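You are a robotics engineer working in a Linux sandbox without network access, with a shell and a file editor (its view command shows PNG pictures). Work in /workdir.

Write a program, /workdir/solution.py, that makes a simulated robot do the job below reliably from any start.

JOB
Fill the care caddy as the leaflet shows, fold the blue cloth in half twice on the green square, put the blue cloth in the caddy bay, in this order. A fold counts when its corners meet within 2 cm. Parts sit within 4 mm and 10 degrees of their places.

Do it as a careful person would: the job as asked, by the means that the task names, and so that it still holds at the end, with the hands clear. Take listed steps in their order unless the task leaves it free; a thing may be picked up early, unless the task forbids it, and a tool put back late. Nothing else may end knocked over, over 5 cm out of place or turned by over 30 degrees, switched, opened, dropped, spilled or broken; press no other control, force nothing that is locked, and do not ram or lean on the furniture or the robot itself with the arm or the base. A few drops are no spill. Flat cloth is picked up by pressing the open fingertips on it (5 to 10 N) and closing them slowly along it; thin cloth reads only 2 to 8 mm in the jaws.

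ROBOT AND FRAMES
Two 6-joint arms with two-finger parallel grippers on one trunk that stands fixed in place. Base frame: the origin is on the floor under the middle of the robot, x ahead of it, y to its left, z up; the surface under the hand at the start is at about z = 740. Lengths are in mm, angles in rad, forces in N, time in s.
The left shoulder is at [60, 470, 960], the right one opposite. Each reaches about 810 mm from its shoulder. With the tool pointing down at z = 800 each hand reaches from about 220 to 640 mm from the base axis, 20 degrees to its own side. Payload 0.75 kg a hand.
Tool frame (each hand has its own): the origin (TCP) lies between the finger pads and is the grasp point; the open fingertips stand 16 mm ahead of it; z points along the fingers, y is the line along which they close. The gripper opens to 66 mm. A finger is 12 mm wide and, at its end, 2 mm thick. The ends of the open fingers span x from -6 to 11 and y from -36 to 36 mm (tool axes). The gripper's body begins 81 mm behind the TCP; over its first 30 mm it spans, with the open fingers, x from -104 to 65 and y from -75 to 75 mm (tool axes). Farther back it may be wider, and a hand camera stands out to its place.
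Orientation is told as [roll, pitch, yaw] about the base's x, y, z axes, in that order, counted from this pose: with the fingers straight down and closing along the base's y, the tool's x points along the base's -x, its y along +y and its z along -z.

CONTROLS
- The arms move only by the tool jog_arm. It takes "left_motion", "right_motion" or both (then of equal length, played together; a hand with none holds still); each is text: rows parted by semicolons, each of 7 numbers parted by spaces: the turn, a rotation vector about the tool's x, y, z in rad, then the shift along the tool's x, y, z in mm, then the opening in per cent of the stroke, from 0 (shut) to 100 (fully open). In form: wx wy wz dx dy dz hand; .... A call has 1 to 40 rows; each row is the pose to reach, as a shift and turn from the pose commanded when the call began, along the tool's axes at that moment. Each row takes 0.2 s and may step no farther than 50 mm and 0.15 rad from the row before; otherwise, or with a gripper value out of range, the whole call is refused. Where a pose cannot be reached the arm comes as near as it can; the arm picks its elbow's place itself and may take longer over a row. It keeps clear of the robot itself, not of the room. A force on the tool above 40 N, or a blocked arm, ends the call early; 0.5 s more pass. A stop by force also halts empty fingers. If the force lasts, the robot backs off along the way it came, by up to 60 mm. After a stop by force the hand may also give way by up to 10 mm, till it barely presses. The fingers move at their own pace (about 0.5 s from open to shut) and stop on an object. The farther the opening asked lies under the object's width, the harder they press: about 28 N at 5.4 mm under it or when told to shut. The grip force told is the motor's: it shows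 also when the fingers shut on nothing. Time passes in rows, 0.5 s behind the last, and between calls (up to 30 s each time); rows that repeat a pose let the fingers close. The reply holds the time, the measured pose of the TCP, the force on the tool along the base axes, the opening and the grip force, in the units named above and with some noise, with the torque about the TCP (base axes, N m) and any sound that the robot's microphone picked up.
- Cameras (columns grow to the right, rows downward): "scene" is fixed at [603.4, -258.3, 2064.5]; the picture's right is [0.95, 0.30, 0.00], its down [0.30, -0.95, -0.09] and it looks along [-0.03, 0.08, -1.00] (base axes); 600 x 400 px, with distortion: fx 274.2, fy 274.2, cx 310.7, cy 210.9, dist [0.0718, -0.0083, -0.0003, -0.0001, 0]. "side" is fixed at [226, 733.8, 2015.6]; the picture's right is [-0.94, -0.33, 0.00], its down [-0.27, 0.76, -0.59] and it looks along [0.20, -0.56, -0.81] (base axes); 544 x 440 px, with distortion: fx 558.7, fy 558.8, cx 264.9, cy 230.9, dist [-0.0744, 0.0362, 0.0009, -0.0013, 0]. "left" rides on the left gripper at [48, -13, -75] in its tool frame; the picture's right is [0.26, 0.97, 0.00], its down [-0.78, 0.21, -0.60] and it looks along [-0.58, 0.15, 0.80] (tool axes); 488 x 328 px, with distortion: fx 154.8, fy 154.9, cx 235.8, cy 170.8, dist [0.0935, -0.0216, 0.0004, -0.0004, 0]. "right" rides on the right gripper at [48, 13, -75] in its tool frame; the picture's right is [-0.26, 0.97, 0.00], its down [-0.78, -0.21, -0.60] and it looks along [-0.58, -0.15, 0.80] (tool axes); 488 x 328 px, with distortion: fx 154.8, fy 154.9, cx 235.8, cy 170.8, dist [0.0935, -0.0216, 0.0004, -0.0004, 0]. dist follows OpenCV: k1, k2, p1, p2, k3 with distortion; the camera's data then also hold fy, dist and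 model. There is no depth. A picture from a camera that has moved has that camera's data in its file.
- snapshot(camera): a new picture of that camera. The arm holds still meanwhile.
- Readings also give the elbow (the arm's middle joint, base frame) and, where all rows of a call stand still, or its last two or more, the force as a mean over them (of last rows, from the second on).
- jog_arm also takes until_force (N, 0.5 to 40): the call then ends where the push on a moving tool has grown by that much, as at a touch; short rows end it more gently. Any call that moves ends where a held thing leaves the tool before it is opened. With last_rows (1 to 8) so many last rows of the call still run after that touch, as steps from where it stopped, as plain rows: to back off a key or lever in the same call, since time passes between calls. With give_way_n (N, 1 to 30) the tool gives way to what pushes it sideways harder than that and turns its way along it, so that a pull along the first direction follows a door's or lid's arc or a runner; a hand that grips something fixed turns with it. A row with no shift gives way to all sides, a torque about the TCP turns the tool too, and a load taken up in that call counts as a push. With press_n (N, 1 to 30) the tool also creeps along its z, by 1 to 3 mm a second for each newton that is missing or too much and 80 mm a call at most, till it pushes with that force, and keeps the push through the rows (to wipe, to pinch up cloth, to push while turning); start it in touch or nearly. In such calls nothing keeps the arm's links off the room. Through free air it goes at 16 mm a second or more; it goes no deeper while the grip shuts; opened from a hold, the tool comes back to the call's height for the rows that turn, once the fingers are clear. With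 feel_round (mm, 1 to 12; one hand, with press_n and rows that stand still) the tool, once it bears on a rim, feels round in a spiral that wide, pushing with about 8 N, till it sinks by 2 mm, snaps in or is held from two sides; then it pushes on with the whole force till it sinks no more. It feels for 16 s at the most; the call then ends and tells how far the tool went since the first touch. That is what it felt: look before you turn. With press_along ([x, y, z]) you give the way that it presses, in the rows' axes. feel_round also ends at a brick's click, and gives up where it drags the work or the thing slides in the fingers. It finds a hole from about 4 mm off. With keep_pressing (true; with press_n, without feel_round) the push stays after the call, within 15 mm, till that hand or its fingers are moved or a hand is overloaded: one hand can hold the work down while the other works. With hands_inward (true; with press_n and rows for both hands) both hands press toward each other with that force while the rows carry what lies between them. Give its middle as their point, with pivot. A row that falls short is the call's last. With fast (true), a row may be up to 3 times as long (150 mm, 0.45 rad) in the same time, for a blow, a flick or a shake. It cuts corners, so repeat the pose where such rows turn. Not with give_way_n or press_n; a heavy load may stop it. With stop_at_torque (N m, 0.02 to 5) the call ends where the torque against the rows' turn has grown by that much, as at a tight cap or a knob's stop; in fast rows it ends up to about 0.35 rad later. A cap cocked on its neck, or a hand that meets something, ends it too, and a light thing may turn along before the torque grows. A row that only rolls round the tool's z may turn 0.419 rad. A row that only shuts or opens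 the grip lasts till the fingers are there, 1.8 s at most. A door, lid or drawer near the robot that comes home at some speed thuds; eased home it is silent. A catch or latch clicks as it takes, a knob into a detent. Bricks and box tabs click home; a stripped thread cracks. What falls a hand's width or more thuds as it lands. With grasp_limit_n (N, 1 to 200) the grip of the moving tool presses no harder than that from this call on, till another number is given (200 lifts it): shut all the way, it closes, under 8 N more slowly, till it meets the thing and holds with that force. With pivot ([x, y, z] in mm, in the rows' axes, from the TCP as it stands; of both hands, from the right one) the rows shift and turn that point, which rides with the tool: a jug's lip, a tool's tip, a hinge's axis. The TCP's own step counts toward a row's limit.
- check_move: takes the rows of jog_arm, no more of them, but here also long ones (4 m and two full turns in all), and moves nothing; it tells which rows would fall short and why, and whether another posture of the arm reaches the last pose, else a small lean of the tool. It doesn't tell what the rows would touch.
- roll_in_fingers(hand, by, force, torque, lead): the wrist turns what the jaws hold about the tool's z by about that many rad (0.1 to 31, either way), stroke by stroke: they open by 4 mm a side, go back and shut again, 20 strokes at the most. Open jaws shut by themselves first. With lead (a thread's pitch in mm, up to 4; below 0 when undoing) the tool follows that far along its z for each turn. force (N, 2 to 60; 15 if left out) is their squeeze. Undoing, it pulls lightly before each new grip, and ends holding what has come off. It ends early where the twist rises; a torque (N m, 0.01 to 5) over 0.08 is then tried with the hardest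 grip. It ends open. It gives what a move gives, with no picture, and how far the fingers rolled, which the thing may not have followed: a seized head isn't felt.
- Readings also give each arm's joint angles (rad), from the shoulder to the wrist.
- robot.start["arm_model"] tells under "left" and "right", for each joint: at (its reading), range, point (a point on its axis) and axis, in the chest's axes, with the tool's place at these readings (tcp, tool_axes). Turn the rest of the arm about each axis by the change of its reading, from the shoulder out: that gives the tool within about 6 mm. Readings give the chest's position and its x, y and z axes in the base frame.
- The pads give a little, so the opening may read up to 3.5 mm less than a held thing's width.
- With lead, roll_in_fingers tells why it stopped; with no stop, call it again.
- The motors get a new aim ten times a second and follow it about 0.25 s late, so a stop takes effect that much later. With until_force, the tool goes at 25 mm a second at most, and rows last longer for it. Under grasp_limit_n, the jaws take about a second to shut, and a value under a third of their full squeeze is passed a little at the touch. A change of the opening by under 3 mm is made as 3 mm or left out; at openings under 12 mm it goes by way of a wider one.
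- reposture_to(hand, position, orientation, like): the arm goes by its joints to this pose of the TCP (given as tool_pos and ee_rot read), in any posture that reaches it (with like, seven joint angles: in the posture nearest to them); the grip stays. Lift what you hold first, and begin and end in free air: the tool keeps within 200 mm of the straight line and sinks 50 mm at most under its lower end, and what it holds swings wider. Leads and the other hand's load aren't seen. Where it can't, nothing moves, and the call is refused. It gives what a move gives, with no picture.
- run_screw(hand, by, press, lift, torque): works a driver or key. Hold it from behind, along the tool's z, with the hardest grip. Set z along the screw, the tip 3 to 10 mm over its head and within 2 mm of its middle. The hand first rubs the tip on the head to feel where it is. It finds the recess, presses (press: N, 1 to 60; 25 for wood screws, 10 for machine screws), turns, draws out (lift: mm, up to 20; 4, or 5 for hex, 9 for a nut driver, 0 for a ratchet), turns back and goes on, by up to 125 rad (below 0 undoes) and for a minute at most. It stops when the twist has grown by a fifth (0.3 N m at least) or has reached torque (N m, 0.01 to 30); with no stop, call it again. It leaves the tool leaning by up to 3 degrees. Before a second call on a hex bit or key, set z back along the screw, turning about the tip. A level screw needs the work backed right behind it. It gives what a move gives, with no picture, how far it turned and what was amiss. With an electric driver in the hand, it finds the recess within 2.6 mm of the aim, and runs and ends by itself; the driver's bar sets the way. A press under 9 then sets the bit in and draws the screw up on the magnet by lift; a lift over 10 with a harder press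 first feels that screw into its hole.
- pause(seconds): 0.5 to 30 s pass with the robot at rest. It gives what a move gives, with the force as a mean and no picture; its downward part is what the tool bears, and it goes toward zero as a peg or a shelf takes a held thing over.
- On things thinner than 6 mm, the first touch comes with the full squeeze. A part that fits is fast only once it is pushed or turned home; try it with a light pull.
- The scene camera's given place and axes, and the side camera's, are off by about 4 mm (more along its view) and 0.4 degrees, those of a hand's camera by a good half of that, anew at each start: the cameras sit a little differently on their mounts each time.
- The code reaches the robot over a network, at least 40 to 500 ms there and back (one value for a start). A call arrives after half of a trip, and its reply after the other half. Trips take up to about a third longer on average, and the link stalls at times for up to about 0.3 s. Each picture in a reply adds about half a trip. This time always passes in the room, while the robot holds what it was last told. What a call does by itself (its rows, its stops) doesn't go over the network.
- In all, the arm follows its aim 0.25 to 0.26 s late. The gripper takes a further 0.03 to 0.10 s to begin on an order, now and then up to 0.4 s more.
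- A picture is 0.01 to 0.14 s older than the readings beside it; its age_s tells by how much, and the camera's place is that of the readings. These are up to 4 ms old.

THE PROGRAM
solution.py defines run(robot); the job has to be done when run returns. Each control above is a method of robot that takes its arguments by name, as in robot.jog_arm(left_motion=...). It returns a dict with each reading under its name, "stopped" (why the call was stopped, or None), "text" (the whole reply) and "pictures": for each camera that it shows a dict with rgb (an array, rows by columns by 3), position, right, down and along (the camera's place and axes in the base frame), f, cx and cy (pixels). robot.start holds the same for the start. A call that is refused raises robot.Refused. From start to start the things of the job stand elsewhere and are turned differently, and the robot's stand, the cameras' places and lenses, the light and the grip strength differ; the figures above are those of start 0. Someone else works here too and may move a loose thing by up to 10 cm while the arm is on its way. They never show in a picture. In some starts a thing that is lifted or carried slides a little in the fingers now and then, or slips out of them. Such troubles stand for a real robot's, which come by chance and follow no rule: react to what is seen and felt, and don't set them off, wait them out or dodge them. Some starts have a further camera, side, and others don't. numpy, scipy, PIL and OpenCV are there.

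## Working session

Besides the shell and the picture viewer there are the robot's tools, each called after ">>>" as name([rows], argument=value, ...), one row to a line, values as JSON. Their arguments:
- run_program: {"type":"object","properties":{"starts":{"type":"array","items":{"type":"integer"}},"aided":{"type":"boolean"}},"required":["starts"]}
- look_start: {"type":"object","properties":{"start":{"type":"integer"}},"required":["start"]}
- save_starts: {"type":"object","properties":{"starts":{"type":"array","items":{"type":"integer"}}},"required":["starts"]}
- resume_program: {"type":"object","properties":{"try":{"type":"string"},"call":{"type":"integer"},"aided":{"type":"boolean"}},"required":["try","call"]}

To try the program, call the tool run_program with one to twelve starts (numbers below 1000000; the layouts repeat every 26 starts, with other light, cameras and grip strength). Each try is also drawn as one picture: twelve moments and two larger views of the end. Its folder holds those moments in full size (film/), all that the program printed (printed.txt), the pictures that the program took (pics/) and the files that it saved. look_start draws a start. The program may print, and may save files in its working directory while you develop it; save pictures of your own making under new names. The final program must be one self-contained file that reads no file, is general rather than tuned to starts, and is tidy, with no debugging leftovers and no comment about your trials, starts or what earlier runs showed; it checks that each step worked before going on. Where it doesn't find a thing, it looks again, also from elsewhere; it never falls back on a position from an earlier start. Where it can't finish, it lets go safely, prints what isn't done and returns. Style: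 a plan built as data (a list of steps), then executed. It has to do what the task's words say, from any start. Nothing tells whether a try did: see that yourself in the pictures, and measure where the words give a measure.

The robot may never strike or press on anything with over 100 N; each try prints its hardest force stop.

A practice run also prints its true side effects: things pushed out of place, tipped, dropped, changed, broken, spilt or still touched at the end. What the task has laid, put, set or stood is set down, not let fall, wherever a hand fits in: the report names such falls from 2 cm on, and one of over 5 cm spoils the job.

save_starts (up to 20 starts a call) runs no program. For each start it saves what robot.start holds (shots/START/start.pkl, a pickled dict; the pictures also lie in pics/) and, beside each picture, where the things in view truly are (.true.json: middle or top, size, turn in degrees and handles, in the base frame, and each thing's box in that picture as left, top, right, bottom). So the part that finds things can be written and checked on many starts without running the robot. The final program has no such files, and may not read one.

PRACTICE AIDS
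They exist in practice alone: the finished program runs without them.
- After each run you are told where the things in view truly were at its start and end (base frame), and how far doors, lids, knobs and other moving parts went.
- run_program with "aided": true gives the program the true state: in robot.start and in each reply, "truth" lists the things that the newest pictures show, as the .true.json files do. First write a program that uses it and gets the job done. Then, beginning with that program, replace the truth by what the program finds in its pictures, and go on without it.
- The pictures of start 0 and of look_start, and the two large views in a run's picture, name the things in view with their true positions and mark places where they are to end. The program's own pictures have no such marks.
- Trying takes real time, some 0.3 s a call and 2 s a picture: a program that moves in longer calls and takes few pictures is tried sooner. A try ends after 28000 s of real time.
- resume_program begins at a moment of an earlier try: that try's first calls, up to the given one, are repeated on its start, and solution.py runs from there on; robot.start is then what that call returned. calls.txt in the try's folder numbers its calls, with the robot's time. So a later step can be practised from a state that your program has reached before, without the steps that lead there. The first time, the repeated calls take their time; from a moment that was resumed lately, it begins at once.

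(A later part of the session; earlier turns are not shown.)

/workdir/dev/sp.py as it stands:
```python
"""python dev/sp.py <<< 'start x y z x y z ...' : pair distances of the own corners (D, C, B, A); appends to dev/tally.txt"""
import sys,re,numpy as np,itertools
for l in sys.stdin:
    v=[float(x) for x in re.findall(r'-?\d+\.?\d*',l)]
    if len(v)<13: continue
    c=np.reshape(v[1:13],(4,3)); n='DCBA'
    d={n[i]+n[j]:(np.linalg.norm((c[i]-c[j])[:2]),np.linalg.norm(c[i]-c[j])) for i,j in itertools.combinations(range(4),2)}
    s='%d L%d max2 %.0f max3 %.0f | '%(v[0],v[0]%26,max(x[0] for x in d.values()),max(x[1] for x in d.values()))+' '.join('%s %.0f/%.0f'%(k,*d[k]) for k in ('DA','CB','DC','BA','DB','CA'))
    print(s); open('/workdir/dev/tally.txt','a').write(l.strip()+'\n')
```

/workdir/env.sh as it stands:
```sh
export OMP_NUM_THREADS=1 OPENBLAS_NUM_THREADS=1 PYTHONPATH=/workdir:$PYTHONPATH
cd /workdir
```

>>> run_program(starts=[2092,2093,2094,2095,2096,2097,2098,2099,2100,2101,2102,2103], aided=false)

```text
start 2092: the program ran to its end; ended at 883 s after 487 calls; force stops 0; side effects: none; picture: runs/134_start2092/film.png
truly, at the start (base frame, mm): grease tub middle [298.0, 169.0, 764.0], turned -73.0 degrees; oil bottle middle [391.0, -270.0, 785.0], turned 157.0 degrees; red nozzle brush middle [343.0, -78.0, 793.0], turned -88.0 degrees; yellow nozzle brush middle [323.0, -185.0, 793.0], turned -106.0 degrees; purple nozzle brush middle [387.0, -172.0, 793.0], turned -119.0 degrees; grease tub lid middle [355.0, -19.0, 746.0], turned -107.0 degrees; oil bottle cap middle [380.0, 77.0, 749.0], turned 75.0 degrees; blue cloth middle [563.0, -228.0, 742.0], its own corners [[435.0, -85.0, 779.0], [402.0, -344.0, 741.0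], [682.0, -383.0, 741.0], [714.0, -105.0, 750.0]], 100% lying open; green square top [577.0, -615.0, 740.0], turned 90.0 degrees; caddy bay top [512.0, 0.0, 744.0], turned 90.0 degrees; care caddy middle [512.0, 55.0, 750.0], turned -90.0 degrees
truly, at the end (base frame, mm): grease tub middle [561.0, 170.0, 768.0], turned -62.0 degrees; oil bottle middle [470.0, 171.0, 789.0], turned -155.0 degrees; red nozzle brush middle [575.0, 114.0, 797.0], turned -88.0 degrees; yellow nozzle brush middle [516.0, 115.0, 797.0], turned -22.0 degrees; purple nozzle brush middle [455.0, 115.0, 797.0], turned -144.0 degrees; grease tub lid middle [561.0, 170.0, 791.0], turned -71.0 degrees; oil bottle cap middle [470.0, 171.0, 827.0], turned 55.0 degrees; blue cloth middle [487.0, -29.0, 750.0], its own corners [[424.0, -87.0, 759.0], [425.0, -90.0, 745.0], [428.0, -92.0, 746.0], [424.0, -83.0, 757.0]], 25% lying open; green square top [577.0, -615.0, 740.0], turned 90.0 degrees; caddy bay top [514.0, -2.0, 744.0], turned 90.0 degrees; seal tin middle [472.0, 617.0, 750.0], turned -78.0 degrees; fuse carton middle [562.0, 613.0, 750.0], turned -96.0 degrees; filter cartridge middle [652.0, 618.0, 750.0], turned -90.0 degrees; white spares box right side middle [572.0, 720.0, 741.0], turned to -0.0 degrees (shut 90.0, open 0.0)
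truly, parts that move: white spares box right front ear turns from 90 (shut) to 0 (open) degrees: -0 at the start, -0 to -0 on the way, -0 at the end; white spares box right side turns from 90 (shut) to 0 (open) degrees: -0 at the start, -0 to -0 on the way, -0 at the end; white spares box inner wall turns from 90 (shut) to 0 (open) degrees: -0 at the start, -0 to -0 on the way, -0 at the end
All steps are done.

start 2093: the program ran to its end; ended at 868 s after 486 calls; force stops 0; side effects: none; picture: runs/134_start2093/film.png
truly, at the start (base frame, mm): grease tub middle [316.0, 212.0, 764.0], turned -161.0 degrees; oil bottle middle [301.0, 34.0, 785.0], turned 87.0 degrees; red nozzle brush middle [331.0, -121.0, 793.0], turned -121.0 degrees; yellow nozzle brush middle [334.0, -197.0, 793.0], turned -91.0 degrees; purple nozzle brush middle [381.0, -122.0, 793.0], turned -105.0 degrees; grease tub lid middle [337.0, 100.0, 746.0], turned -36.0 degrees; oil bottle cap middle [377.0, -175.0, 749.0], turned 80.0 degrees; blue cloth middle [534.0, -192.0, 742.0], its own corners [[431.0, -31.0, 781.0], [358.0, -285.0, 741.0], [630.0, -363.0, 741.0], [702.0, -91.0, 743.0]], 100% lying open; green square top [577.0, -565.0, 740.0], turned 90.0 degrees; caddy bay top [512.0, 50.0, 744.0], turned 90.0 degrees; care caddy middle [512.0, 105.0, 750.0], turned -90.0 degrees
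truly, at the end (base frame, mm): grease tub middle [559.0, 221.0, 768.0], turned -137.0 degrees; oil bottle middle [470.0, 222.0, 789.0], turned 108.0 degrees; red nozzle brush middle [574.0, 164.0, 797.0], turned -122.0 degrees; yellow nozzle brush middle [514.0, 164.0, 797.0], turned -44.0 degrees; purple nozzle brush middle [454.0, 165.0, 797.0], turned 134.0 degrees; grease tub lid middle [559.0, 221.0, 791.0], turned 36.0 degrees; oil bottle cap middle [470.0, 222.0, 827.0], turned -34.0 degrees; blue cloth middle [486.0, 22.0, 750.0], its own corners [[440.0, -41.0, 751.0], [426.0, -41.0, 746.0], [437.0, -41.0, 747.0], [429.0, -37.0, 760.0]], 27% lying open; green square top [577.0, -565.0, 740.0], turned 90.0 degrees; caddy bay top [513.0, 48.0, 744.0], turned 90.0 degrees
truly, parts that move: white spares box right front ear turns from 90 (shut) to 0 (open) degrees: -0 at the start, -0 to -0 on the way, -0 at the end
the cap lies the other way round
All steps are done.

start 2094: the program ran to its end; ended at 785 s after 474 calls; force stops 0; side effects: none; picture: runs/134_start2094/film.png
truly, at the start (base frame, mm): grease tub middle [378.0, 234.0, 764.0], turned -88.0 degrees; oil bottle middle [323.0, -193.0, 785.0], turned -84.0 degrees; red nozzle brush middle [394.0, -155.0, 795.0], turned -86.0 degrees; yellow nozzle brush middle [437.0, -97.0, 795.0], turned -72.0 degrees; purple nozzle brush middle [316.0, -11.0, 793.0], turned -89.0 degrees; grease tub lid middle [351.0, 139.0, 746.0], turned -178.0 degrees; oil bottle cap middle [289.0, 151.0, 749.0], turned 123.0 degrees; blue cloth middle [511.0, -194.0, 741.0], its own corners [[347.0, -72.0, 741.0], [389.0, -349.0, 741.0], [668.0, -312.0, 741.0], [627.0, -37.0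, 746.0]], 100% lying open; green square top [577.0, -565.0, 740.0], turned 90.0 degrees; caddy bay top [512.0, 50.0, 744.0], turned 90.0 degrees; care caddy middle [512.0, 105.0, 750.0], turned -90.0 degrees
truly, at the end (base frame, mm): grease tub middle [558.0, 220.0, 768.0], turned -106.0 degrees; oil bottle middle [470.0, 221.0, 789.0], turned 23.0 degrees; red nozzle brush middle [575.0, 164.0, 797.0], turned -75.0 degrees; yellow nozzle brush middle [515.0, 165.0, 797.0], turned 0.0 degrees; purple nozzle brush middle [454.0, 165.0, 797.0], turned -113.0 degrees; grease tub lid middle [558.0, 220.0, 791.0], turned 170.0 degrees; oil bottle cap middle [470.0, 221.0, 827.0], turned 97.0 degrees; blue cloth middle [490.0, 20.0, 750.0], its own corners [[438.0, -45.0, 766.0], [423.0, -40.0, 745.0], [441.0, -41.0, 745.0], [430.0, -41.0, 745.0]], 27% lying open; green square top [577.0, -565.0, 740.0], turned 90.0 degrees; caddy bay top [514.0, 49.0, 744.0], turned 90.0 degrees; care caddy middle [514.0, 104.0, 750.0], turned -90.0 degrees
truly, parts that move: white spares box right front ear turns from 90 (shut) to 0 (open) degrees: -0 at the start, -0 to -0 on the way, -0 at the end
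going on, although the corners do not meet
Not done: fold the cloth in half on the green square

start 2095: the program ran to its end; ended at 878 s after 422 calls; force stops 0; side effects: none; picture: runs/134_start2095/film.png
truly, at the start (base frame, mm): grease tub middle [308.0, 221.0, 764.0], turned 107.0 degrees; oil bottle middle [321.0, 30.0, 785.0], turned 19.0 degrees; red nozzle brush middle [379.0, -96.0, 793.0], turned -67.0 degrees; yellow nozzle brush middle [351.0, -141.0, 793.0], turned -96.0 degrees; purple nozzle brush middle [431.0, -86.0, 795.0], turned -76.0 degrees; grease tub lid middle [320.0, 109.0, 746.0], turned 71.0 degrees; oil bottle cap middle [337.0, -55.0, 749.0], turned 133.0 degrees; blue cloth middle [512.0, -206.0, 741.0], its own corners [[392.0, -39.0, 741.0], [347.0, -315.0, 741.0], [625.0, -367.0, 741.0], [669.0, -89.0, 743.0]], 100% lying open; green square top [577.0, -565.0, 740.0], turned 90.0 degrees; caddy bay top [512.0, 50.0, 744.0], turned 90.0 degrees; care caddy middle [512.0, 105.0, 750.0], turned -90.0 degrees
truly, at the end (base frame, mm): grease tub middle [560.0, 221.0, 768.0], turned 132.0 degrees; oil bottle middle [471.0, 220.0, 789.0], turned 43.0 degrees; red nozzle brush middle [576.0, 164.0, 797.0], turned -79.0 degrees; yellow nozzle brush middle [516.0, 164.0, 797.0], turned -25.0 degrees; purple nozzle brush middle [455.0, 164.0, 797.0], turned -5.0 degrees; grease tub lid middle [560.0, 221.0, 791.0], turned 96.0 degrees; oil bottle cap middle [471.0, 220.0, 827.0], turned -131.0 degrees; blue cloth middle [482.0, 19.0, 752.0], its own corners [[391.0, -27.0, 753.0], [433.0, -42.0, 745.0], [426.0, -42.0, 746.0], [439.0, -41.0, 773.0]], 28% lying open; green square top [577.0, -565.0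, 740.0], turned 90.0 degrees; caddy bay top [514.0, 48.0, 744.0], turned 90.0 degrees; seal tin middle [472.0, 667.0, 750.0], turned -78.0 degrees; care caddy middle [515.0, 103.0, 750.0], turned -90.0 degrees
truly, parts that move: white spares box right front ear turns from 90 (shut) to 0 (open) degrees: -0 at the start, -0 to -0 on the way, -0 at the end
going on, although the corners do not meet
going on, although the cloth stands out over the bay's rim
Not done: fold the cloth in half on the green square; square up the cloth in the bay

start 2096: the program ran to its end; ended at 1067 s after 661 calls; force stops 0; side effects: none; picture: runs/134_start2096/film.png
truly, at the start (base frame, mm): grease tub middle [308.0, 170.0, 764.0], turned -95.0 degrees; oil bottle middle [326.0, 60.0, 785.0], turned 105.0 degrees; red nozzle brush middle [300.0, -132.0, 750.0], turned -97.0 degrees; yellow nozzle brush middle [315.0, -161.0, 793.0], turned -89.0 degrees; purple nozzle brush middle [373.0, -90.0, 795.0], turned -91.0 degrees; grease tub lid middle [373.0, 167.0, 746.0], turned -103.0 degrees; oil bottle cap middle [386.0, -11.0, 749.0], turned -147.0 degrees; blue cloth middle [500.0, -215.0, 741.0], its own corners [[366.0, -60.0, 741.0], [344.0, -338.0, 741.0], [626.0, -365.0, 741.0], [646.0, -85.0, 743.0]], 100% lying open; green square top [577.0, -565.0, 740.0], turned 90.0 degrees; caddy bay top [512.0, 50.0, 744.0], turned 90.0 degrees; care caddy middle [512.0, 105.0, 750.0], turned -90.0 degrees; caddy leaflet middle [764.0, -45.0, 873.0], turned -97.0 degrees
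truly, at the end (base frame, mm): grease tub middle [569.0, 254.0, 768.0], turned -85.0 degrees; oil bottle middle [479.0, 249.0, 789.0], turned 132.0 degrees; red nozzle brush middle [571.0, 136.0, 797.0], turned 91.0 degrees; yellow nozzle brush middle [509.0, 134.0, 797.0], turned -156.0 degrees; purple nozzle brush middle [451.0, 133.0, 797.0], turned -43.0 degrees; grease tub lid middle [569.0, 254.0, 791.0], turned -124.0 degrees; oil bottle cap middle [479.0, 249.0, 827.0], turned 65.0 degrees; blue cloth middle [499.0, 10.0, 754.0], its own corners [[417.0, -23.0, 765.0], [432.0, -41.0, 741.0], [442.0, -43.0, 746.0], [427.0, -45.0, 750.0]], 26% lying open; green square top [577.0, -565.0, 740.0], turned 90.0 degrees; caddy bay top [532.0, 78.0, 744.0], turned 93.0 degrees; care caddy middle [529.0, 133.0, 750.0], turned -87.0 degrees
truly, parts that move: white spares box right front ear turns from 90 (shut) to 0 (open) degrees: -0 at the start, -0 to -0 on the way, -0 at the end
looking again, since the left arm was stopped: stopped in row 11 (left hand): the held thing left the tool; the commanded pose is now the measured one
looking again, since the red does not go into its place
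going on, although the cloth stands out over the bay's rim
Not done: square up the cloth in the bay

start 2097: the program ran to its end; ended at 932 s after 512 calls; force stops 0; side effects: none; picture: runs/134_start2097/film.png
truly, at the start (base frame, mm): grease tub middle [304.0, 247.0, 764.0], turned -153.0 degrees; oil bottle middle [340.0, 52.0, 785.0], turned 85.0 degrees; red nozzle brush middle [304.0, -119.0, 793.0], turned -68.0 degrees; yellow nozzle brush middle [351.0, -175.0, 793.0], turned -68.0 degrees; purple nozzle brush middle [365.0, -14.0, 793.0], turned -91.0 degrees; grease tub lid middle [341.0, 133.0, 746.0], turned -138.0 degrees; oil bottle cap middle [418.0, -79.0, 749.0], turned 69.0 degrees; blue cloth middle [518.0, -222.0, 741.0], its own corners [[335.0, -132.0, 741.0], [422.0, -394.0, 741.0], [692.0, -311.0, 741.0], [601.0, -47.0, 743.0]], 100% lying open; green square top [577.0, -565.0, 740.0], turned 90.0 degrees; caddy bay top [512.0, 50.0, 744.0], turned 90.0 degrees; care caddy middle [512.0, 105.0, 750.0], turned -90.0 degrees
truly, at the end (base frame, mm): grease tub middle [560.0, 221.0, 768.0], turned -141.0 degrees; oil bottle middle [470.0, 221.0, 789.0], turned 110.0 degrees; red nozzle brush middle [576.0, 165.0, 797.0], turned -56.0 degrees; yellow nozzle brush middle [516.0, 165.0, 797.0], turned -116.0 degrees; purple nozzle brush middle [454.0, 166.0, 797.0], turned -127.0 degrees; grease tub lid middle [560.0, 221.0, 791.0], turned -102.0 degrees; oil bottle cap middle [470.0, 221.0, 827.0], turned 49.0 degrees; blue cloth middle [490.0, 21.0, 749.0], its own corners [[424.0, -38.0, 745.0], [432.0, -41.0, 745.0], [445.0, -41.0, 747.0], [441.0, -37.0, 765.0]], 27% lying open; green square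 top [577.0, -565.0, 740.0], turned 90.0 degrees; caddy bay top [514.0, 49.0, 744.0], turned 90.0 degrees; seal tin middle [472.0, 667.0, 750.0], turned -78.0 degrees; fuse carton middle [562.0, 663.0, 750.0], turned -96.0 degrees; white spares box right front ear middle [480.0, 770.0, 741.0], turned to -0.0 degrees (shut 90.0, open 0.0); filter cartridge middle [652.0, 668.0, 750.0], turned -90.0 degrees; care caddy middle [514.0, 104.0, 750.0], turned -90.0 degrees
truly, parts that move: white spares box right front ear turns from 90 (shut) to 0 (open) degrees: -0 at the start, -0 to -0 on the way, -0 at the end
All steps are done.

start 2098: the program ran to its end; ended at 727 s after 450 calls; force stops 0; side effects: none; picture: runs/134_start2098/film.png
truly, at the start (base frame, mm): grease tub middle [316.0, 223.0, 764.0], turned -99.0 degrees; oil bottle middle [379.0, -41.0, 785.0], turned 152.0 degrees; red nozzle brush middle [287.0, -123.0, 793.0], turned -121.0 degrees; yellow nozzle brush middle [343.0, -230.0, 793.0], turned -63.0 degrees; purple nozzle brush middle [282.0, -62.0, 793.0], turned -103.0 degrees; grease tub lid middle [363.0, 37.0, 746.0], turned 99.0 degrees; oil bottle cap middle [374.0, 186.0, 749.0], turned 131.0 degrees; blue cloth middle [495.0, -223.0, 741.0], its own corners [[364.0, -63.0, 741.0], [336.0, -343.0, 741.0], [618.0, -376.0, 741.0], [645.0, -96.0, 743.0]], 100% lying open; green square top [577.0, -565.0, 740.0], turned 90.0 degrees; caddy bay top [512.0, 50.0, 744.0], turned 90.0 degrees; care caddy middle [512.0, 105.0, 750.0], turned -90.0 degrees
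truly, at the end (base frame, mm): grease tub middle [557.0, 222.0, 768.0], turned -87.0 degrees; oil bottle middle [468.0, 222.0, 789.0], turned 139.0 degrees; red nozzle brush middle [573.0, 166.0, 797.0], turned -97.0 degrees; yellow nozzle brush middle [512.0, 167.0, 797.0], turned 9.0 degrees; purple nozzle brush middle [452.0, 166.0, 797.0], turned -31.0 degrees; grease tub lid middle [557.0, 222.0, 791.0], turned 99.0 degrees; oil bottle cap middle [468.0, 222.0, 827.0], turned -144.0 degrees; blue cloth middle [483.0, 25.0, 751.0], its own corners [[425.0, -34.0, 765.0], [438.0, -40.0, 754.0], [436.0, -40.0, 758.0], [431.0, -36.0, 767.0]], 25% lying open; green square top [577.0, -565.0, 740.0], turned 90.0 degrees; caddy bay top [512.0, 50.0, 744.0], turned 90.0 degrees; seal tin middle [472.0, 668.0, 750.0], turned -78.0 degrees; fuse carton middle [562.0, 663.0, 750.0], turned -96.0 degrees; white spares box right front ear middle [479.0, 771.0, 741.0], turned to -0.0 degrees (shut 90.0, open 0.0); filter cartridge middle [652.0, 668.0, 750.0], turned -90.0 degrees; care caddy middle [512.0, 105.0, 750.0], turned -90.0 degrees
truly, parts that move: white spares box right front ear turns from 90 (shut) to 0 (open) degrees: -0 at the start, -0 to -0 on the way, -0 at the end
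All steps are done.

start 2099: the program ran to its end; ended at 870 s after 498 calls; force stops 0; side effects: none; picture: runs/134_start2099/film.png
truly, at the start (base frame, mm): grease tub middle [412.0, 183.0, 764.0], turned -90.0 degrees; oil bottle middle [428.0, -117.0, 785.0], turned -178.0 degrees; red nozzle brush middle [384.0, -165.0, 793.0], turned -93.0 degrees; yellow nozzle brush middle [333.0, -296.0, 793.0], turned -54.0 degrees; purple nozzle brush middle [458.0, -160.0, 793.0], turned -97.0 degrees; grease tub lid middle [377.0, -12.0, 746.0], turned -131.0 degrees; oil bottle cap middle [388.0, -297.0, 749.0], turned -44.0 degrees; blue cloth middle [571.0, -282.0, 741.0], its own corners [[485.0, -97.0, 741.0], [387.0, -354.0, 741.0], [649.0, -461.0, 741.0], [748.0, -199.0, 743.0]], 100% lying open; green square top [627.0, -615.0, 740.0], turned 90.0 degrees; caddy bay top [562.0, 0.0, 744.0], turned 90.0 degrees; care caddy middle [562.0, 55.0, 750.0], turned -90.0 degrees
truly, at the end (base frame, mm): grease tub middle [609.0, 172.0, 768.0], turned -102.0 degrees; oil bottle middle [520.0, 172.0, 789.0], turned 158.0 degrees; red nozzle brush middle [624.0, 116.0, 797.0], turned -31.0 degrees; yellow nozzle brush middle [564.0, 116.0, 797.0], turned 18.0 degrees; purple nozzle brush middle [504.0, 116.0, 797.0], turned -97.0 degrees; grease tub lid middle [609.0, 172.0, 791.0], turned -107.0 degrees; oil bottle cap middle [520.0, 172.0, 827.0], turned -32.0 degrees; blue cloth middle [534.0, -28.0, 749.0], its own corners [[465.0, -87.0, 762.0], [474.0, -89.0, 745.0], [481.0, -91.0, 746.0], [473.0, -79.0, 760.0]], 26% lying open; green square top [627.0, -615.0, 740.0], turned 90.0 degrees; caddy bay top [563.0, -1.0,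 744.0], turned 90.0 degrees; seal tin middle [522.0, 618.0, 750.0], turned -78.0 degrees; fuse carton middle [612.0, 613.0, 750.0], turned -96.0 degrees; white spares box right front ear middle [530.0, 721.0, 741.0], turned to -0.0 degrees (shut 90.0, open 0.0); white spares box right side middle [622.0, 721.0, 741.0], turned to -0.0 degrees (shut 90.0, open 0.0)
truly, parts that move: white spares box right front ear turns from 90 (shut) to 0 (open) degrees: -0 at the start, -0 to -0 on the way, -0 at the end; white spares box right side turns from 90 (shut) to 0 (open) degrees: -0 at the start, -0 to -0 on the way, -0 at the end
All steps are done.

start 2100: the program ran to its end; ended at 788 s after 420 calls; force stops 0; side effects: none; picture: runs/134_start2100/film.png
truly, at the start (base frame, mm): grease tub middle [313.0, 228.0, 764.0], turned -77.0 degrees; oil bottle middle [331.0, -190.0, 786.0], turned -21.0 degrees; red nozzle brush middle [359.0, -27.0, 793.0], turned -119.0 degrees; yellow nozzle brush middle [277.0, -168.0, 793.0], turned -77.0 degrees; purple nozzle brush middle [403.0, -114.0, 794.0], turned -65.0 degrees; grease tub lid middle [310.0, 83.0, 746.0], turned 176.0 degrees; oil bottle cap middle [341.0, 146.0, 749.0], turned 107.0 degrees; blue cloth middle [468.0, -206.0, 741.0], its own corners [[331.0, -54.0, 741.0], [316.0, -331.0, 741.0], [597.0, -352.0, 741.0], [611.0, -73.0, 743.0]], 100% lying open; green square top [577.0, -565.0, 740.0], turned 90.0 degrees; caddy bay top [512.0, 50.0, 744.0], turned 90.0 degrees; care caddy middle [512.0, 105.0, 750.0], turned -90.0 degrees
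truly, at the end (base frame, mm): grease tub middle [559.0, 221.0, 768.0], turned -66.0 degrees; oil bottle middle [468.0, 221.0, 789.0], turned -71.0 degrees; red nozzle brush middle [574.0, 166.0, 797.0], turned -107.0 degrees; yellow nozzle brush middle [514.0, 166.0, 797.0], turned 31.0 degrees; purple nozzle brush middle [454.0, 166.0, 797.0], turned 17.0 degrees; grease tub lid middle [559.0, 221.0, 791.0], turned -112.0 degrees; oil bottle cap middle [468.0, 221.0, 827.0], turned -144.0 degrees; blue cloth middle [489.0, 22.0, 749.0], its own corners [[425.0, -36.0, 766.0], [430.0, -39.0, 745.0], [432.0, -40.0, 746.0], [433.0, -38.0, 763.0]], 26% lying open; green square top [577.0, -565.0, 740.0], turned 90.0 degrees; caddy bay top [513.0, 49.0, 744.0], turned 90.0 degrees; seal tin middle [472.0, 667.0, 750.0], turned -78.0 degrees; fuse carton middle [562.0, 663.0, 750.0], turned -96.0 degrees; white spares box right front ear middle [480.0, 770.0, 741.0], turned to -0.0 degrees (shut 90.0, open 0.0); filter cartridge middle [652.0, 668.0, 750.0], turned -90.0 degrees; care caddy middle [513.0, 104.0, 750.0], turned -90.0 degrees
truly, parts that move: white spares box right front ear turns from 90 (shut) to 0 (open) degrees: -0 at the start, -0 to -0 on the way, -0 at the end
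going on, although the corners do not meet
Not done: fold the cloth in half on the green square

start 2101: the program ran to its end; ended at 767 s after 445 calls; force stops 0; side effects: none; picture: runs/134_start2101/film.png
truly, at the start (base frame, mm): grease tub middle [366.0, 170.0, 764.0], turned -88.0 degrees; oil bottle middle [353.0, 29.0, 785.0], turned 171.0 degrees; red nozzle brush middle [350.0, -202.0, 793.0], turned -76.0 degrees; yellow nozzle brush middle [278.0, -132.0, 793.0], turned -95.0 degrees; purple nozzle brush middle [436.0, -83.0, 795.0], turned -60.0 degrees; grease tub lid middle [305.0, 96.0, 746.0], turned 98.0 degrees; oil bottle cap middle [321.0, -127.0, 749.0], turned 70.0 degrees; blue cloth middle [544.0, -233.0, 741.0], its own corners [[416.0, -73.0, 741.0], [386.0, -353.0, 741.0], [668.0, -385.0, 741.0], [691.0, -106.0, 743.0]], 100% lying open; green square top [577.0, -565.0, 740.0], turned 90.0 degrees; caddy bay top [512.0, 50.0, 744.0], turned 90.0 degrees; care caddy middle [512.0, 105.0, 750.0], turned -90.0 degrees
truly, at the end (base frame, mm): grease tub middle [559.0, 223.0, 768.0], turned -113.0 degrees; oil bottle middle [469.0, 222.0, 789.0], turned -164.0 degrees; red nozzle brush middle [574.0, 166.0, 797.0], turned -4.0 degrees; yellow nozzle brush middle [514.0, 166.0, 797.0], turned 13.0 degrees; purple nozzle brush middle [454.0, 166.0, 797.0], turned 21.0 degrees; grease tub lid middle [559.0, 223.0, 791.0], turned 134.0 degrees; oil bottle cap middle [469.0, 222.0, 827.0], turned 101.0 degrees; blue cloth middle [490.0, 23.0, 748.0], its own corners [[423.0, -37.0, 750.0], [428.0, -40.0, 745.0], [434.0, -41.0, 746.0], [425.0, -41.0, 748.0]], 27% lying open; green square top [577.0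, -565.0, 740.0], turned 90.0 degrees; caddy bay top [513.0, 50.0, 744.0], turned 90.0 degrees; seal tin middle [472.0, 668.0, 750.0], turned -78.0 degrees; fuse carton middle [562.0, 663.0, 750.0], turned -96.0 degrees; care caddy middle [513.0, 105.0, 750.0], turned -90.0 degrees
truly, parts that move: white spares box right front ear turns from 90 (shut) to 0 (open) degrees: -0 at the start, -0 to -0 on the way, -0 at the end
All steps are done.

start 2102: the program ran to its end; ended at 801 s after 452 calls; force stops 0; side effects: none; picture: runs/134_start2102/film.png
truly, at the start (base frame, mm): grease tub middle [336.0, 130.0, 764.0], turned -117.0 degrees; oil bottle middle [392.0, -167.0, 785.0], turned 82.0 degrees; red nozzle brush middle [312.0, -181.0, 793.0], turned -58.0 degrees; yellow nozzle brush middle [423.0, -287.0, 793.0], turned -127.0 degrees; purple nozzle brush middle [391.0, -46.0, 793.0], turned -90.0 degrees; grease tub lid middle [315.0, 24.0, 746.0], turned 40.0 degrees; oil bottle cap middle [420.0, -123.0, 749.0], turned 135.0 degrees; blue cloth middle [571.0, -254.0, 741.0], its own corners [[433.0, -103.0, 741.0], [419.0, -372.0, 741.0], [699.0, -402.0, 741.0], [714.0, -122.0, 750.0]], 100% lying open; green square top [577.0, -615.0, 740.0], turned 90.0 degrees; caddy bay top [512.0, 0.0, 744.0], turned 90.0 degrees; care caddy middle [512.0, 55.0, 750.0], turned -90.0 degrees
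truly, at the end (base frame, mm): grease tub middle [557.0, 172.0, 768.0], turned -104.0 degrees; oil bottle middle [469.0, 172.0, 789.0], turned 118.0 degrees; red nozzle brush middle [574.0, 116.0, 797.0], turned 38.0 degrees; yellow nozzle brush middle [514.0, 115.0, 797.0], turned -67.0 degrees; purple nozzle brush middle [453.0, 115.0, 797.0], turned -54.0 degrees; grease tub lid middle [557.0, 172.0, 791.0], turned 88.0 degrees; oil bottle cap middle [469.0, 172.0, 827.0], turned 94.0 degrees; blue cloth middle [485.0, -29.0, 750.0], its own corners [[423.0, -84.0, 746.0], [424.0, -91.0, 745.0], [431.0, -90.0, 747.0], [435.0, -90.0, 757.0]], 26% lying open; green square top [577.0, -615.0, 740.0], turned 90.0 degrees; caddy bay top [513.0, -1.0, 744.0], turned 90.0 degrees; seal tin middle [472.0, 618.0, 750.0], turned -78.0 degrees; fuse carton middle [562.0, 613.0, 750.0], turned -96.0 degrees; filter cartridge middle [652.0, 618.0, 750.0], turned -90.0 degrees
truly, parts that move: white spares box right front ear turns from 90 (shut) to 0 (open) degrees: -0 at the start, -0 to -0 on the way, -0 at the end; white spares box inner wall turns from 90 (shut) to 0 (open) degrees: -0 at the start, -0 to -0 on the way, -0 at the end; white spares box right side turns from 90 (shut) to 0 (open) degrees: -0 at the start, -0 to -0 on the way, -0 at the end
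All steps are done.

start 2103: the program ran to its end; ended at 811 s after 489 calls; force stops 0; side effects: none; picture: runs/134_start2103/film.png
truly, at the start (base frame, mm): grease tub middle [335.0, 225.0, 764.0], turned -89.0 degrees; oil bottle middle [392.0, -108.0, 786.0], turned -41.0 degrees; red nozzle brush middle [380.0, -3.0, 793.0], turned -87.0 degrees; yellow nozzle brush middle [305.0, -132.0, 793.0], turned -64.0 degrees; purple nozzle brush middle [327.0, -44.0, 793.0], turned -88.0 degrees; grease tub lid middle [314.0, 82.0, 746.0], turned -156.0 degrees; oil bottle cap middle [380.0, 76.0, 749.0], turned 49.0 degrees; blue cloth middle [489.0, -204.0, 741.0], its own corners [[353.0, -54.0, 741.0], [337.0, -330.0, 741.0], [617.0, -351.0, 741.0], [632.0, -72.0, 743.0]], 100% lying open; green square top [577.0, -565.0, 740.0], turned 90.0 degrees; caddy bay top [512.0, 50.0, 744.0], turned 90.0 degrees; care caddy middle [512.0, 105.0, 750.0], turned -90.0 degrees
truly, at the end (base frame, mm): grease tub middle [557.0, 223.0, 768.0], turned -78.0 degrees; oil bottle middle [468.0, 224.0, 789.0], turned 30.0 degrees; red nozzle brush middle [573.0, 166.0, 797.0], turned -75.0 degrees; yellow nozzle brush middle [513.0, 166.0, 797.0], turned 20.0 degrees; purple nozzle brush middle [453.0, 166.0, 797.0], turned -136.0 degrees; grease tub lid middle [557.0, 223.0, 791.0], turned -168.0 degrees; oil bottle cap middle [468.0, 224.0, 827.0], turned -109.0 degrees; blue cloth middle [487.0, 22.0, 750.0], its own corners [[434.0, -41.0, 768.0], [423.0, -39.0, 745.0], [435.0, -38.0, 747.0], [433.0, -40.0, 762.0]], 26% lying open; green square top [577.0, -565.0, 740.0], turned 90.0 degrees; caddy bay top [512.0, 50.0, 744.0],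 turned 90.0 degrees; seal tin middle [472.0, 667.0, 750.0], turned -78.0 degrees; fuse carton middle [562.0, 663.0, 750.0], turned -96.0 degrees; care caddy middle [512.0, 105.0, 750.0], turned -90.0 degrees
truly, parts that move: white spares box right front ear turns from 90 (shut) to 0 (open) degrees: -0 at the start, -0 to -0 on the way, -0 at the end
All steps are done.
```

```bash
cd /workdir && . ./env.sh && python dev/sp.py <<'EOF'
2092 424 -87 759 425 -90 745 428 -92 746 424 -83 757
2093 440 -41 751 426 -41 746 437 -41 747 429 -37 760
2094 438 -45 766 423 -40 745 441 -41 745 430 -41 745
2095 391 -27 753 433 -42 745 426 -42 746 439 -41 773
2096 417 -23 765 432 -41 741 442 -43 746 427 -45 750
2097 424 -38 745 432 -41 745 445 -41 747 441 -37 765
2098 425 -34 765 438 -40 754 436 -40 758 431 -36 767
2099 465 -87 762 474 -89 745 481 -91 746 473 -79 760
2100 425 -36 766 430 -39 745 432 -40 746 433 -38 763
2101 423 -37 750 428 -40 745 434 -41 746 425 -41 748
2102 423 -84 746 424 -91 745 431 -90 747 435 -90 757
2103 434 -41 768 423 -39 745 435 -38 747 433 -40 762
EOF
cat runs/134_start2096/printed.txt; ls runs/134_start2096/pics | wc -l; cat dev/seq.py
```

```text
2092 L12 max2 10 max3 15 | DA 4/4 CB 4/4 DC 3/14 BA 10/15 DB 6/14 CA 7/14
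2093 L13 max2 14 max3 16 | DA 12/15 CB 11/11 DC 14/15 BA 9/16 DB 3/5 CA 5/15
2094 L14 max2 18 max3 26 | DA 9/23 CB 18/18 DC 16/26 BA 11/11 DB 5/22 CA 7/7
2095 L15 max2 50 max3 54 | DA 50/54 CB 7/7 DC 45/45 BA 13/30 DB 38/39 CA 6/29
2096 L16 max2 32 max3 37 | DA 24/28 CB 10/11 DC 23/34 BA 15/16 DB 32/37 CA 6/11
2097 L17 max2 21 max3 26 | DA 17/26 CB 13/13 DC 9/9 BA 6/19 DB 21/21 CA 10/22
2098 L18 max2 14 max3 18 | DA 6/7 CB 2/4 DC 14/18 BA 6/11 DB 13/14 CA 8/15
2099 L19 max2 16 max3 23 | DA 11/11 CB 7/7 DC 9/19 BA 14/20 DB 16/23 CA 10/18
2100 L20 max2 8 max3 22 | DA 8/9 CB 2/2 DC 6/22 BA 2/17 DB 8/22 CA 3/18
2101 L21 max2 12 max3 12 | DA 4/5 CB 6/6 DC 6/8 BA 9/9 DB 12/12 CA 3/4
2102 L22 max2 13 max3 17 | DA 13/17 CB 7/7 DC 7/7 BA 4/11 DB 10/10 CA 11/16
2103 L23 max2 12 max3 26 | DA 1/6 CB 12/12 DC 11/26 BA 3/15 DB 3/21 CA 10/20
looking again, since the left arm was stopped: stopped in row 11 (left hand): the held thing left the tool; the commanded pose is now the measured one
looking again, since the red does not go into its place
going on, although the cloth stands out over the bay's rim
Not done: square up the cloth in the bay
252
import sys,glob,cv2,numpy as np
from dev.view import grid,label
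d=glob.glob('/workdir/runs/%s*'%sys.argv[1])[0]; a,b=int(sys.argv[2]),int(sys.argv[3])
fs=[f for f in sorted(glob.glob(d+'/pics/*.png')) if a<=int(f.split('/')[-1][:3])<=b]
ims=[]
for f in fs:
    im=cv2.imread(f).astype(np.float32); im=(im/np.percentile(im,97)).clip(0,1)**.8*255; ims.append(label(im.astype(np.uint8),f.split('/')[-1][:-4]))
grid(ims,int(sys.argv[4]) if len(sys.argv)>4 else 4,out=sys.argv[5] if len(sys.argv)>5 else '/workdir/v/a.png',sc=float(sys.argv[6]) if len(sys.argv)>6 else .8)
```

View /workdir/runs/134_start2096/film.png

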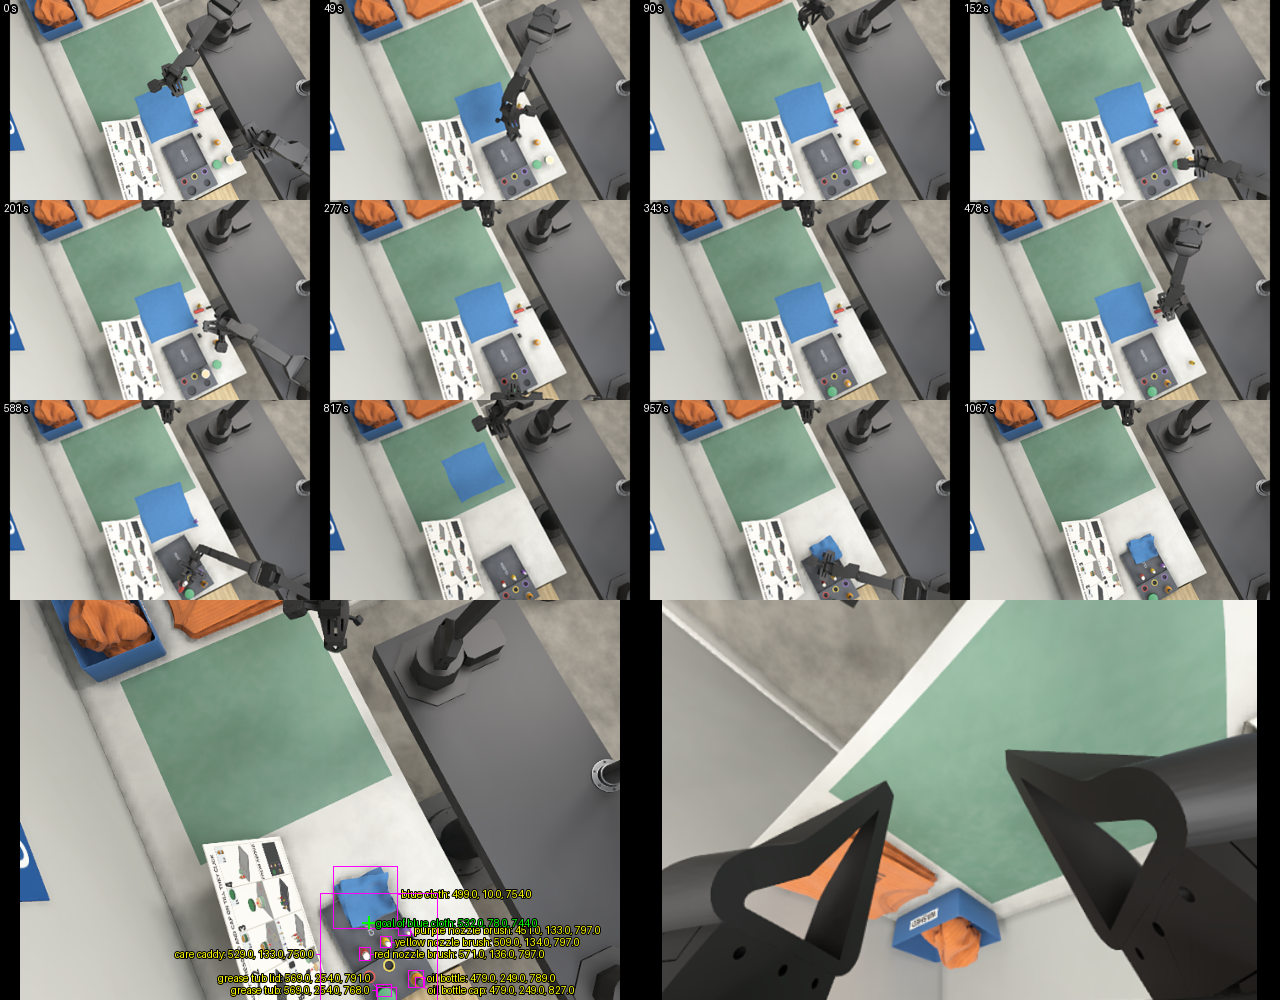

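```bash
cd /workdir && . ./env.sh && cut -c1-170 runs/134_start2096/calls.txt | awk '{print}' | sed -n '235,345p' | cut -c1-110 | awk 'NR%1==0' | head -120; ls runs/134_start2096/pics | grep png | tr '\n' ' '
```

```text
235 375.1 s jog_arm
236 379.8 s jog_arm
237 385.0 s jog_arm
238 387.0 s jog_arm
239 387.1 s snapshot
240 389.2 s jog_arm
241 389.3 s snapshot
242 390.3 s jog_arm
243 391.1 s jog_arm
244 391.9 s jog_arm
245 392.7 s jog_arm
246 394.2 s jog_arm
247 397.2 s jog_arm
248 404.5 s jog_arm
249 406.2 s jog_arm
250 406.2 s snapshot
251 407.1 s jog_arm
252 407.9 s jog_arm
253 408.7 s jog_arm
254 409.5 s jog_arm
255 410.3 s jog_arm
256 411.1 s jog_arm
257 411.9 s jog_arm
258 412.7 s jog_arm
259 413.5 s jog_arm
260 414.3 s jog_arm
261 415.1 s jog_arm
262 415.8 s jog_arm
263 417.3 s jog_arm
264 418.2 s jog_arm
265 420.0 s jog_arm
266 420.1 s snapshot
267 423.4 s jog_arm
268 429.2 s jog_arm
269 429.3 s snapshot
270 431.0 s jog_arm
271 433.5 s jog_arm
272 433.6 s snapshot
273 434.5 s jog_arm
274 435.3 s jog_arm
275 436.1 s jog_arm
276 436.9 s jog_arm
277 437.8 s jog_arm
278 441.3 s jog_arm
279 446.1 s jog_arm
280 449.1 s jog_arm
281 449.9 s jog_arm
282 450.0 s snapshot
283 450.9 s jog_arm
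284 451.6 s jog_arm
285 452.4 s jog_arm
286 453.2 s jog_arm
287 454.1 s jog_arm
288 455.5 s jog_arm
289 456.9 s jog_arm
290 458.7 s jog_arm
291 458.8 s snapshot
292 461.5 s jog_arm
293 467.0 s jog_arm
294 473.9 s jog_arm
295 475.9 s jog_arm
296 476.0 s snapshot
297 478.1 s jog_arm
298 478.2 s snapshot
299 479.1 s jog_arm
300 479.9 s jog_arm
301 480.7 s jog_arm
302 481.5 s jog_arm
303 483.0 s jog_arm
304 485.3 s jog_arm
305 490.3 s jog_arm
306 492.3 s jog_arm
307 492.4 s snapshot
308 493.3 s jog_arm
309 494.1 s jog_arm
310 494.9 s jog_arm
311 495.7 s jog_arm
312 496.5 s jog_arm
313 497.9 s jog_arm
314 499.9 s jog_arm
315 501.7 s jog_arm
316 501.8 s snapshot
317 504.0 s jog_arm
318 508.4 s jog_arm
319 513.6 s jog_arm
320 515.6 s jog_arm
321 515.7 s snapshot
322 517.9 s jog_arm
323 517.9 s snapshot
324 518.9 s jog_arm
325 519.7 s jog_arm
326 520.5 s jog_arm
327 521.5 s jog_arm
328 524.1 s jog_arm
329 528.3 s jog_arm
330 530.0 s jog_arm
331 530.8 s jog_arm
332 531.6 s jog_arm
333 531.7 s snapshot
334 532.8 s jog_arm
335 533.6 s jog_arm
336 534.5 s jog_arm
337 535.2 s jog_arm
338 536.1 s jog_arm
339 536.9 s jog_arm
340 537.9 s jog_arm
341 538.8 s jog_arm
342 539.6 s jog_arm
343 540.4 s jog_arm
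344 541.2 s jog_arm
345 542.0 s jog_arm
000_left.png 000_right.png 000_scene.png 000_side.png 004_left.png 006_left.png 009_left.png 011_left.png 014_left.png 016_left.png 019_left.png 024_right.png 026_right.png 029_right.png 031_right.png 035_right.png 038_right.png 040_right.png 043_right.png 045_right.png 048_right.png 053_right.png 055_right.png 059_left.png 061_left.png 063_left.png 066_left.png 069_left.png 073_left.png 075_left.png 086_right.png 088_right.png 091_left.png 094_left.png 096_left.png 098_left.png 100_left.png 103_left.png 106_left.png 110_left.png 112_left.png 121_left.png 139_left.png 143_left.png 146_left.png 155_left.png 167_left.png 184_left.png 187_left.png 191_left.png 199_left.png 211_left.png 223_left.png 239_left.png 245_right.png 247_right.png 254_right.png 265_right.png 271_left.png 273_left.png 283_left.png 299_left.png 303_left.png 306_left.png 316_left.png 326_left.png 331_right.png 334_right.png 343_right.png 352_right.png 358_left.png 360_left.png 371_left.png 385_left.png 397_left.png 413_left.png 422_left.png 431_left.png 441_left.png 462_right.png 464_right.png 468_left.png 470_left.png 472_left.png 474_left.png 476_left.png 479_left.png 481_left.png 490_left.png 507_left.png 510_left.png 513_left.png 522_left.png 533_left.png 537_left.png 540_left.png 548_left.png 566_left.png 570_right.png 572_right.png 582_right.png 584_right.png 587_right.png 592_right.png 594_right.png 596_right.png 598_right.png 604_right.png 608_right.png 612_right.png 620_right.png 622_right.png 624_right.png 630_right.png 644_right.png 646_right.png 658_left.png 660_left.png 670_left.png 672_left.png 683_left.png 685_left.png 695_left.png 697_left.png 706_left.png 708_left.png 
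```

```bash
cd /workdir && . ./env.sh && python -m dev.seq 134_start2096 271 540 5 v/a.png .62
```

```text
(no output)
```

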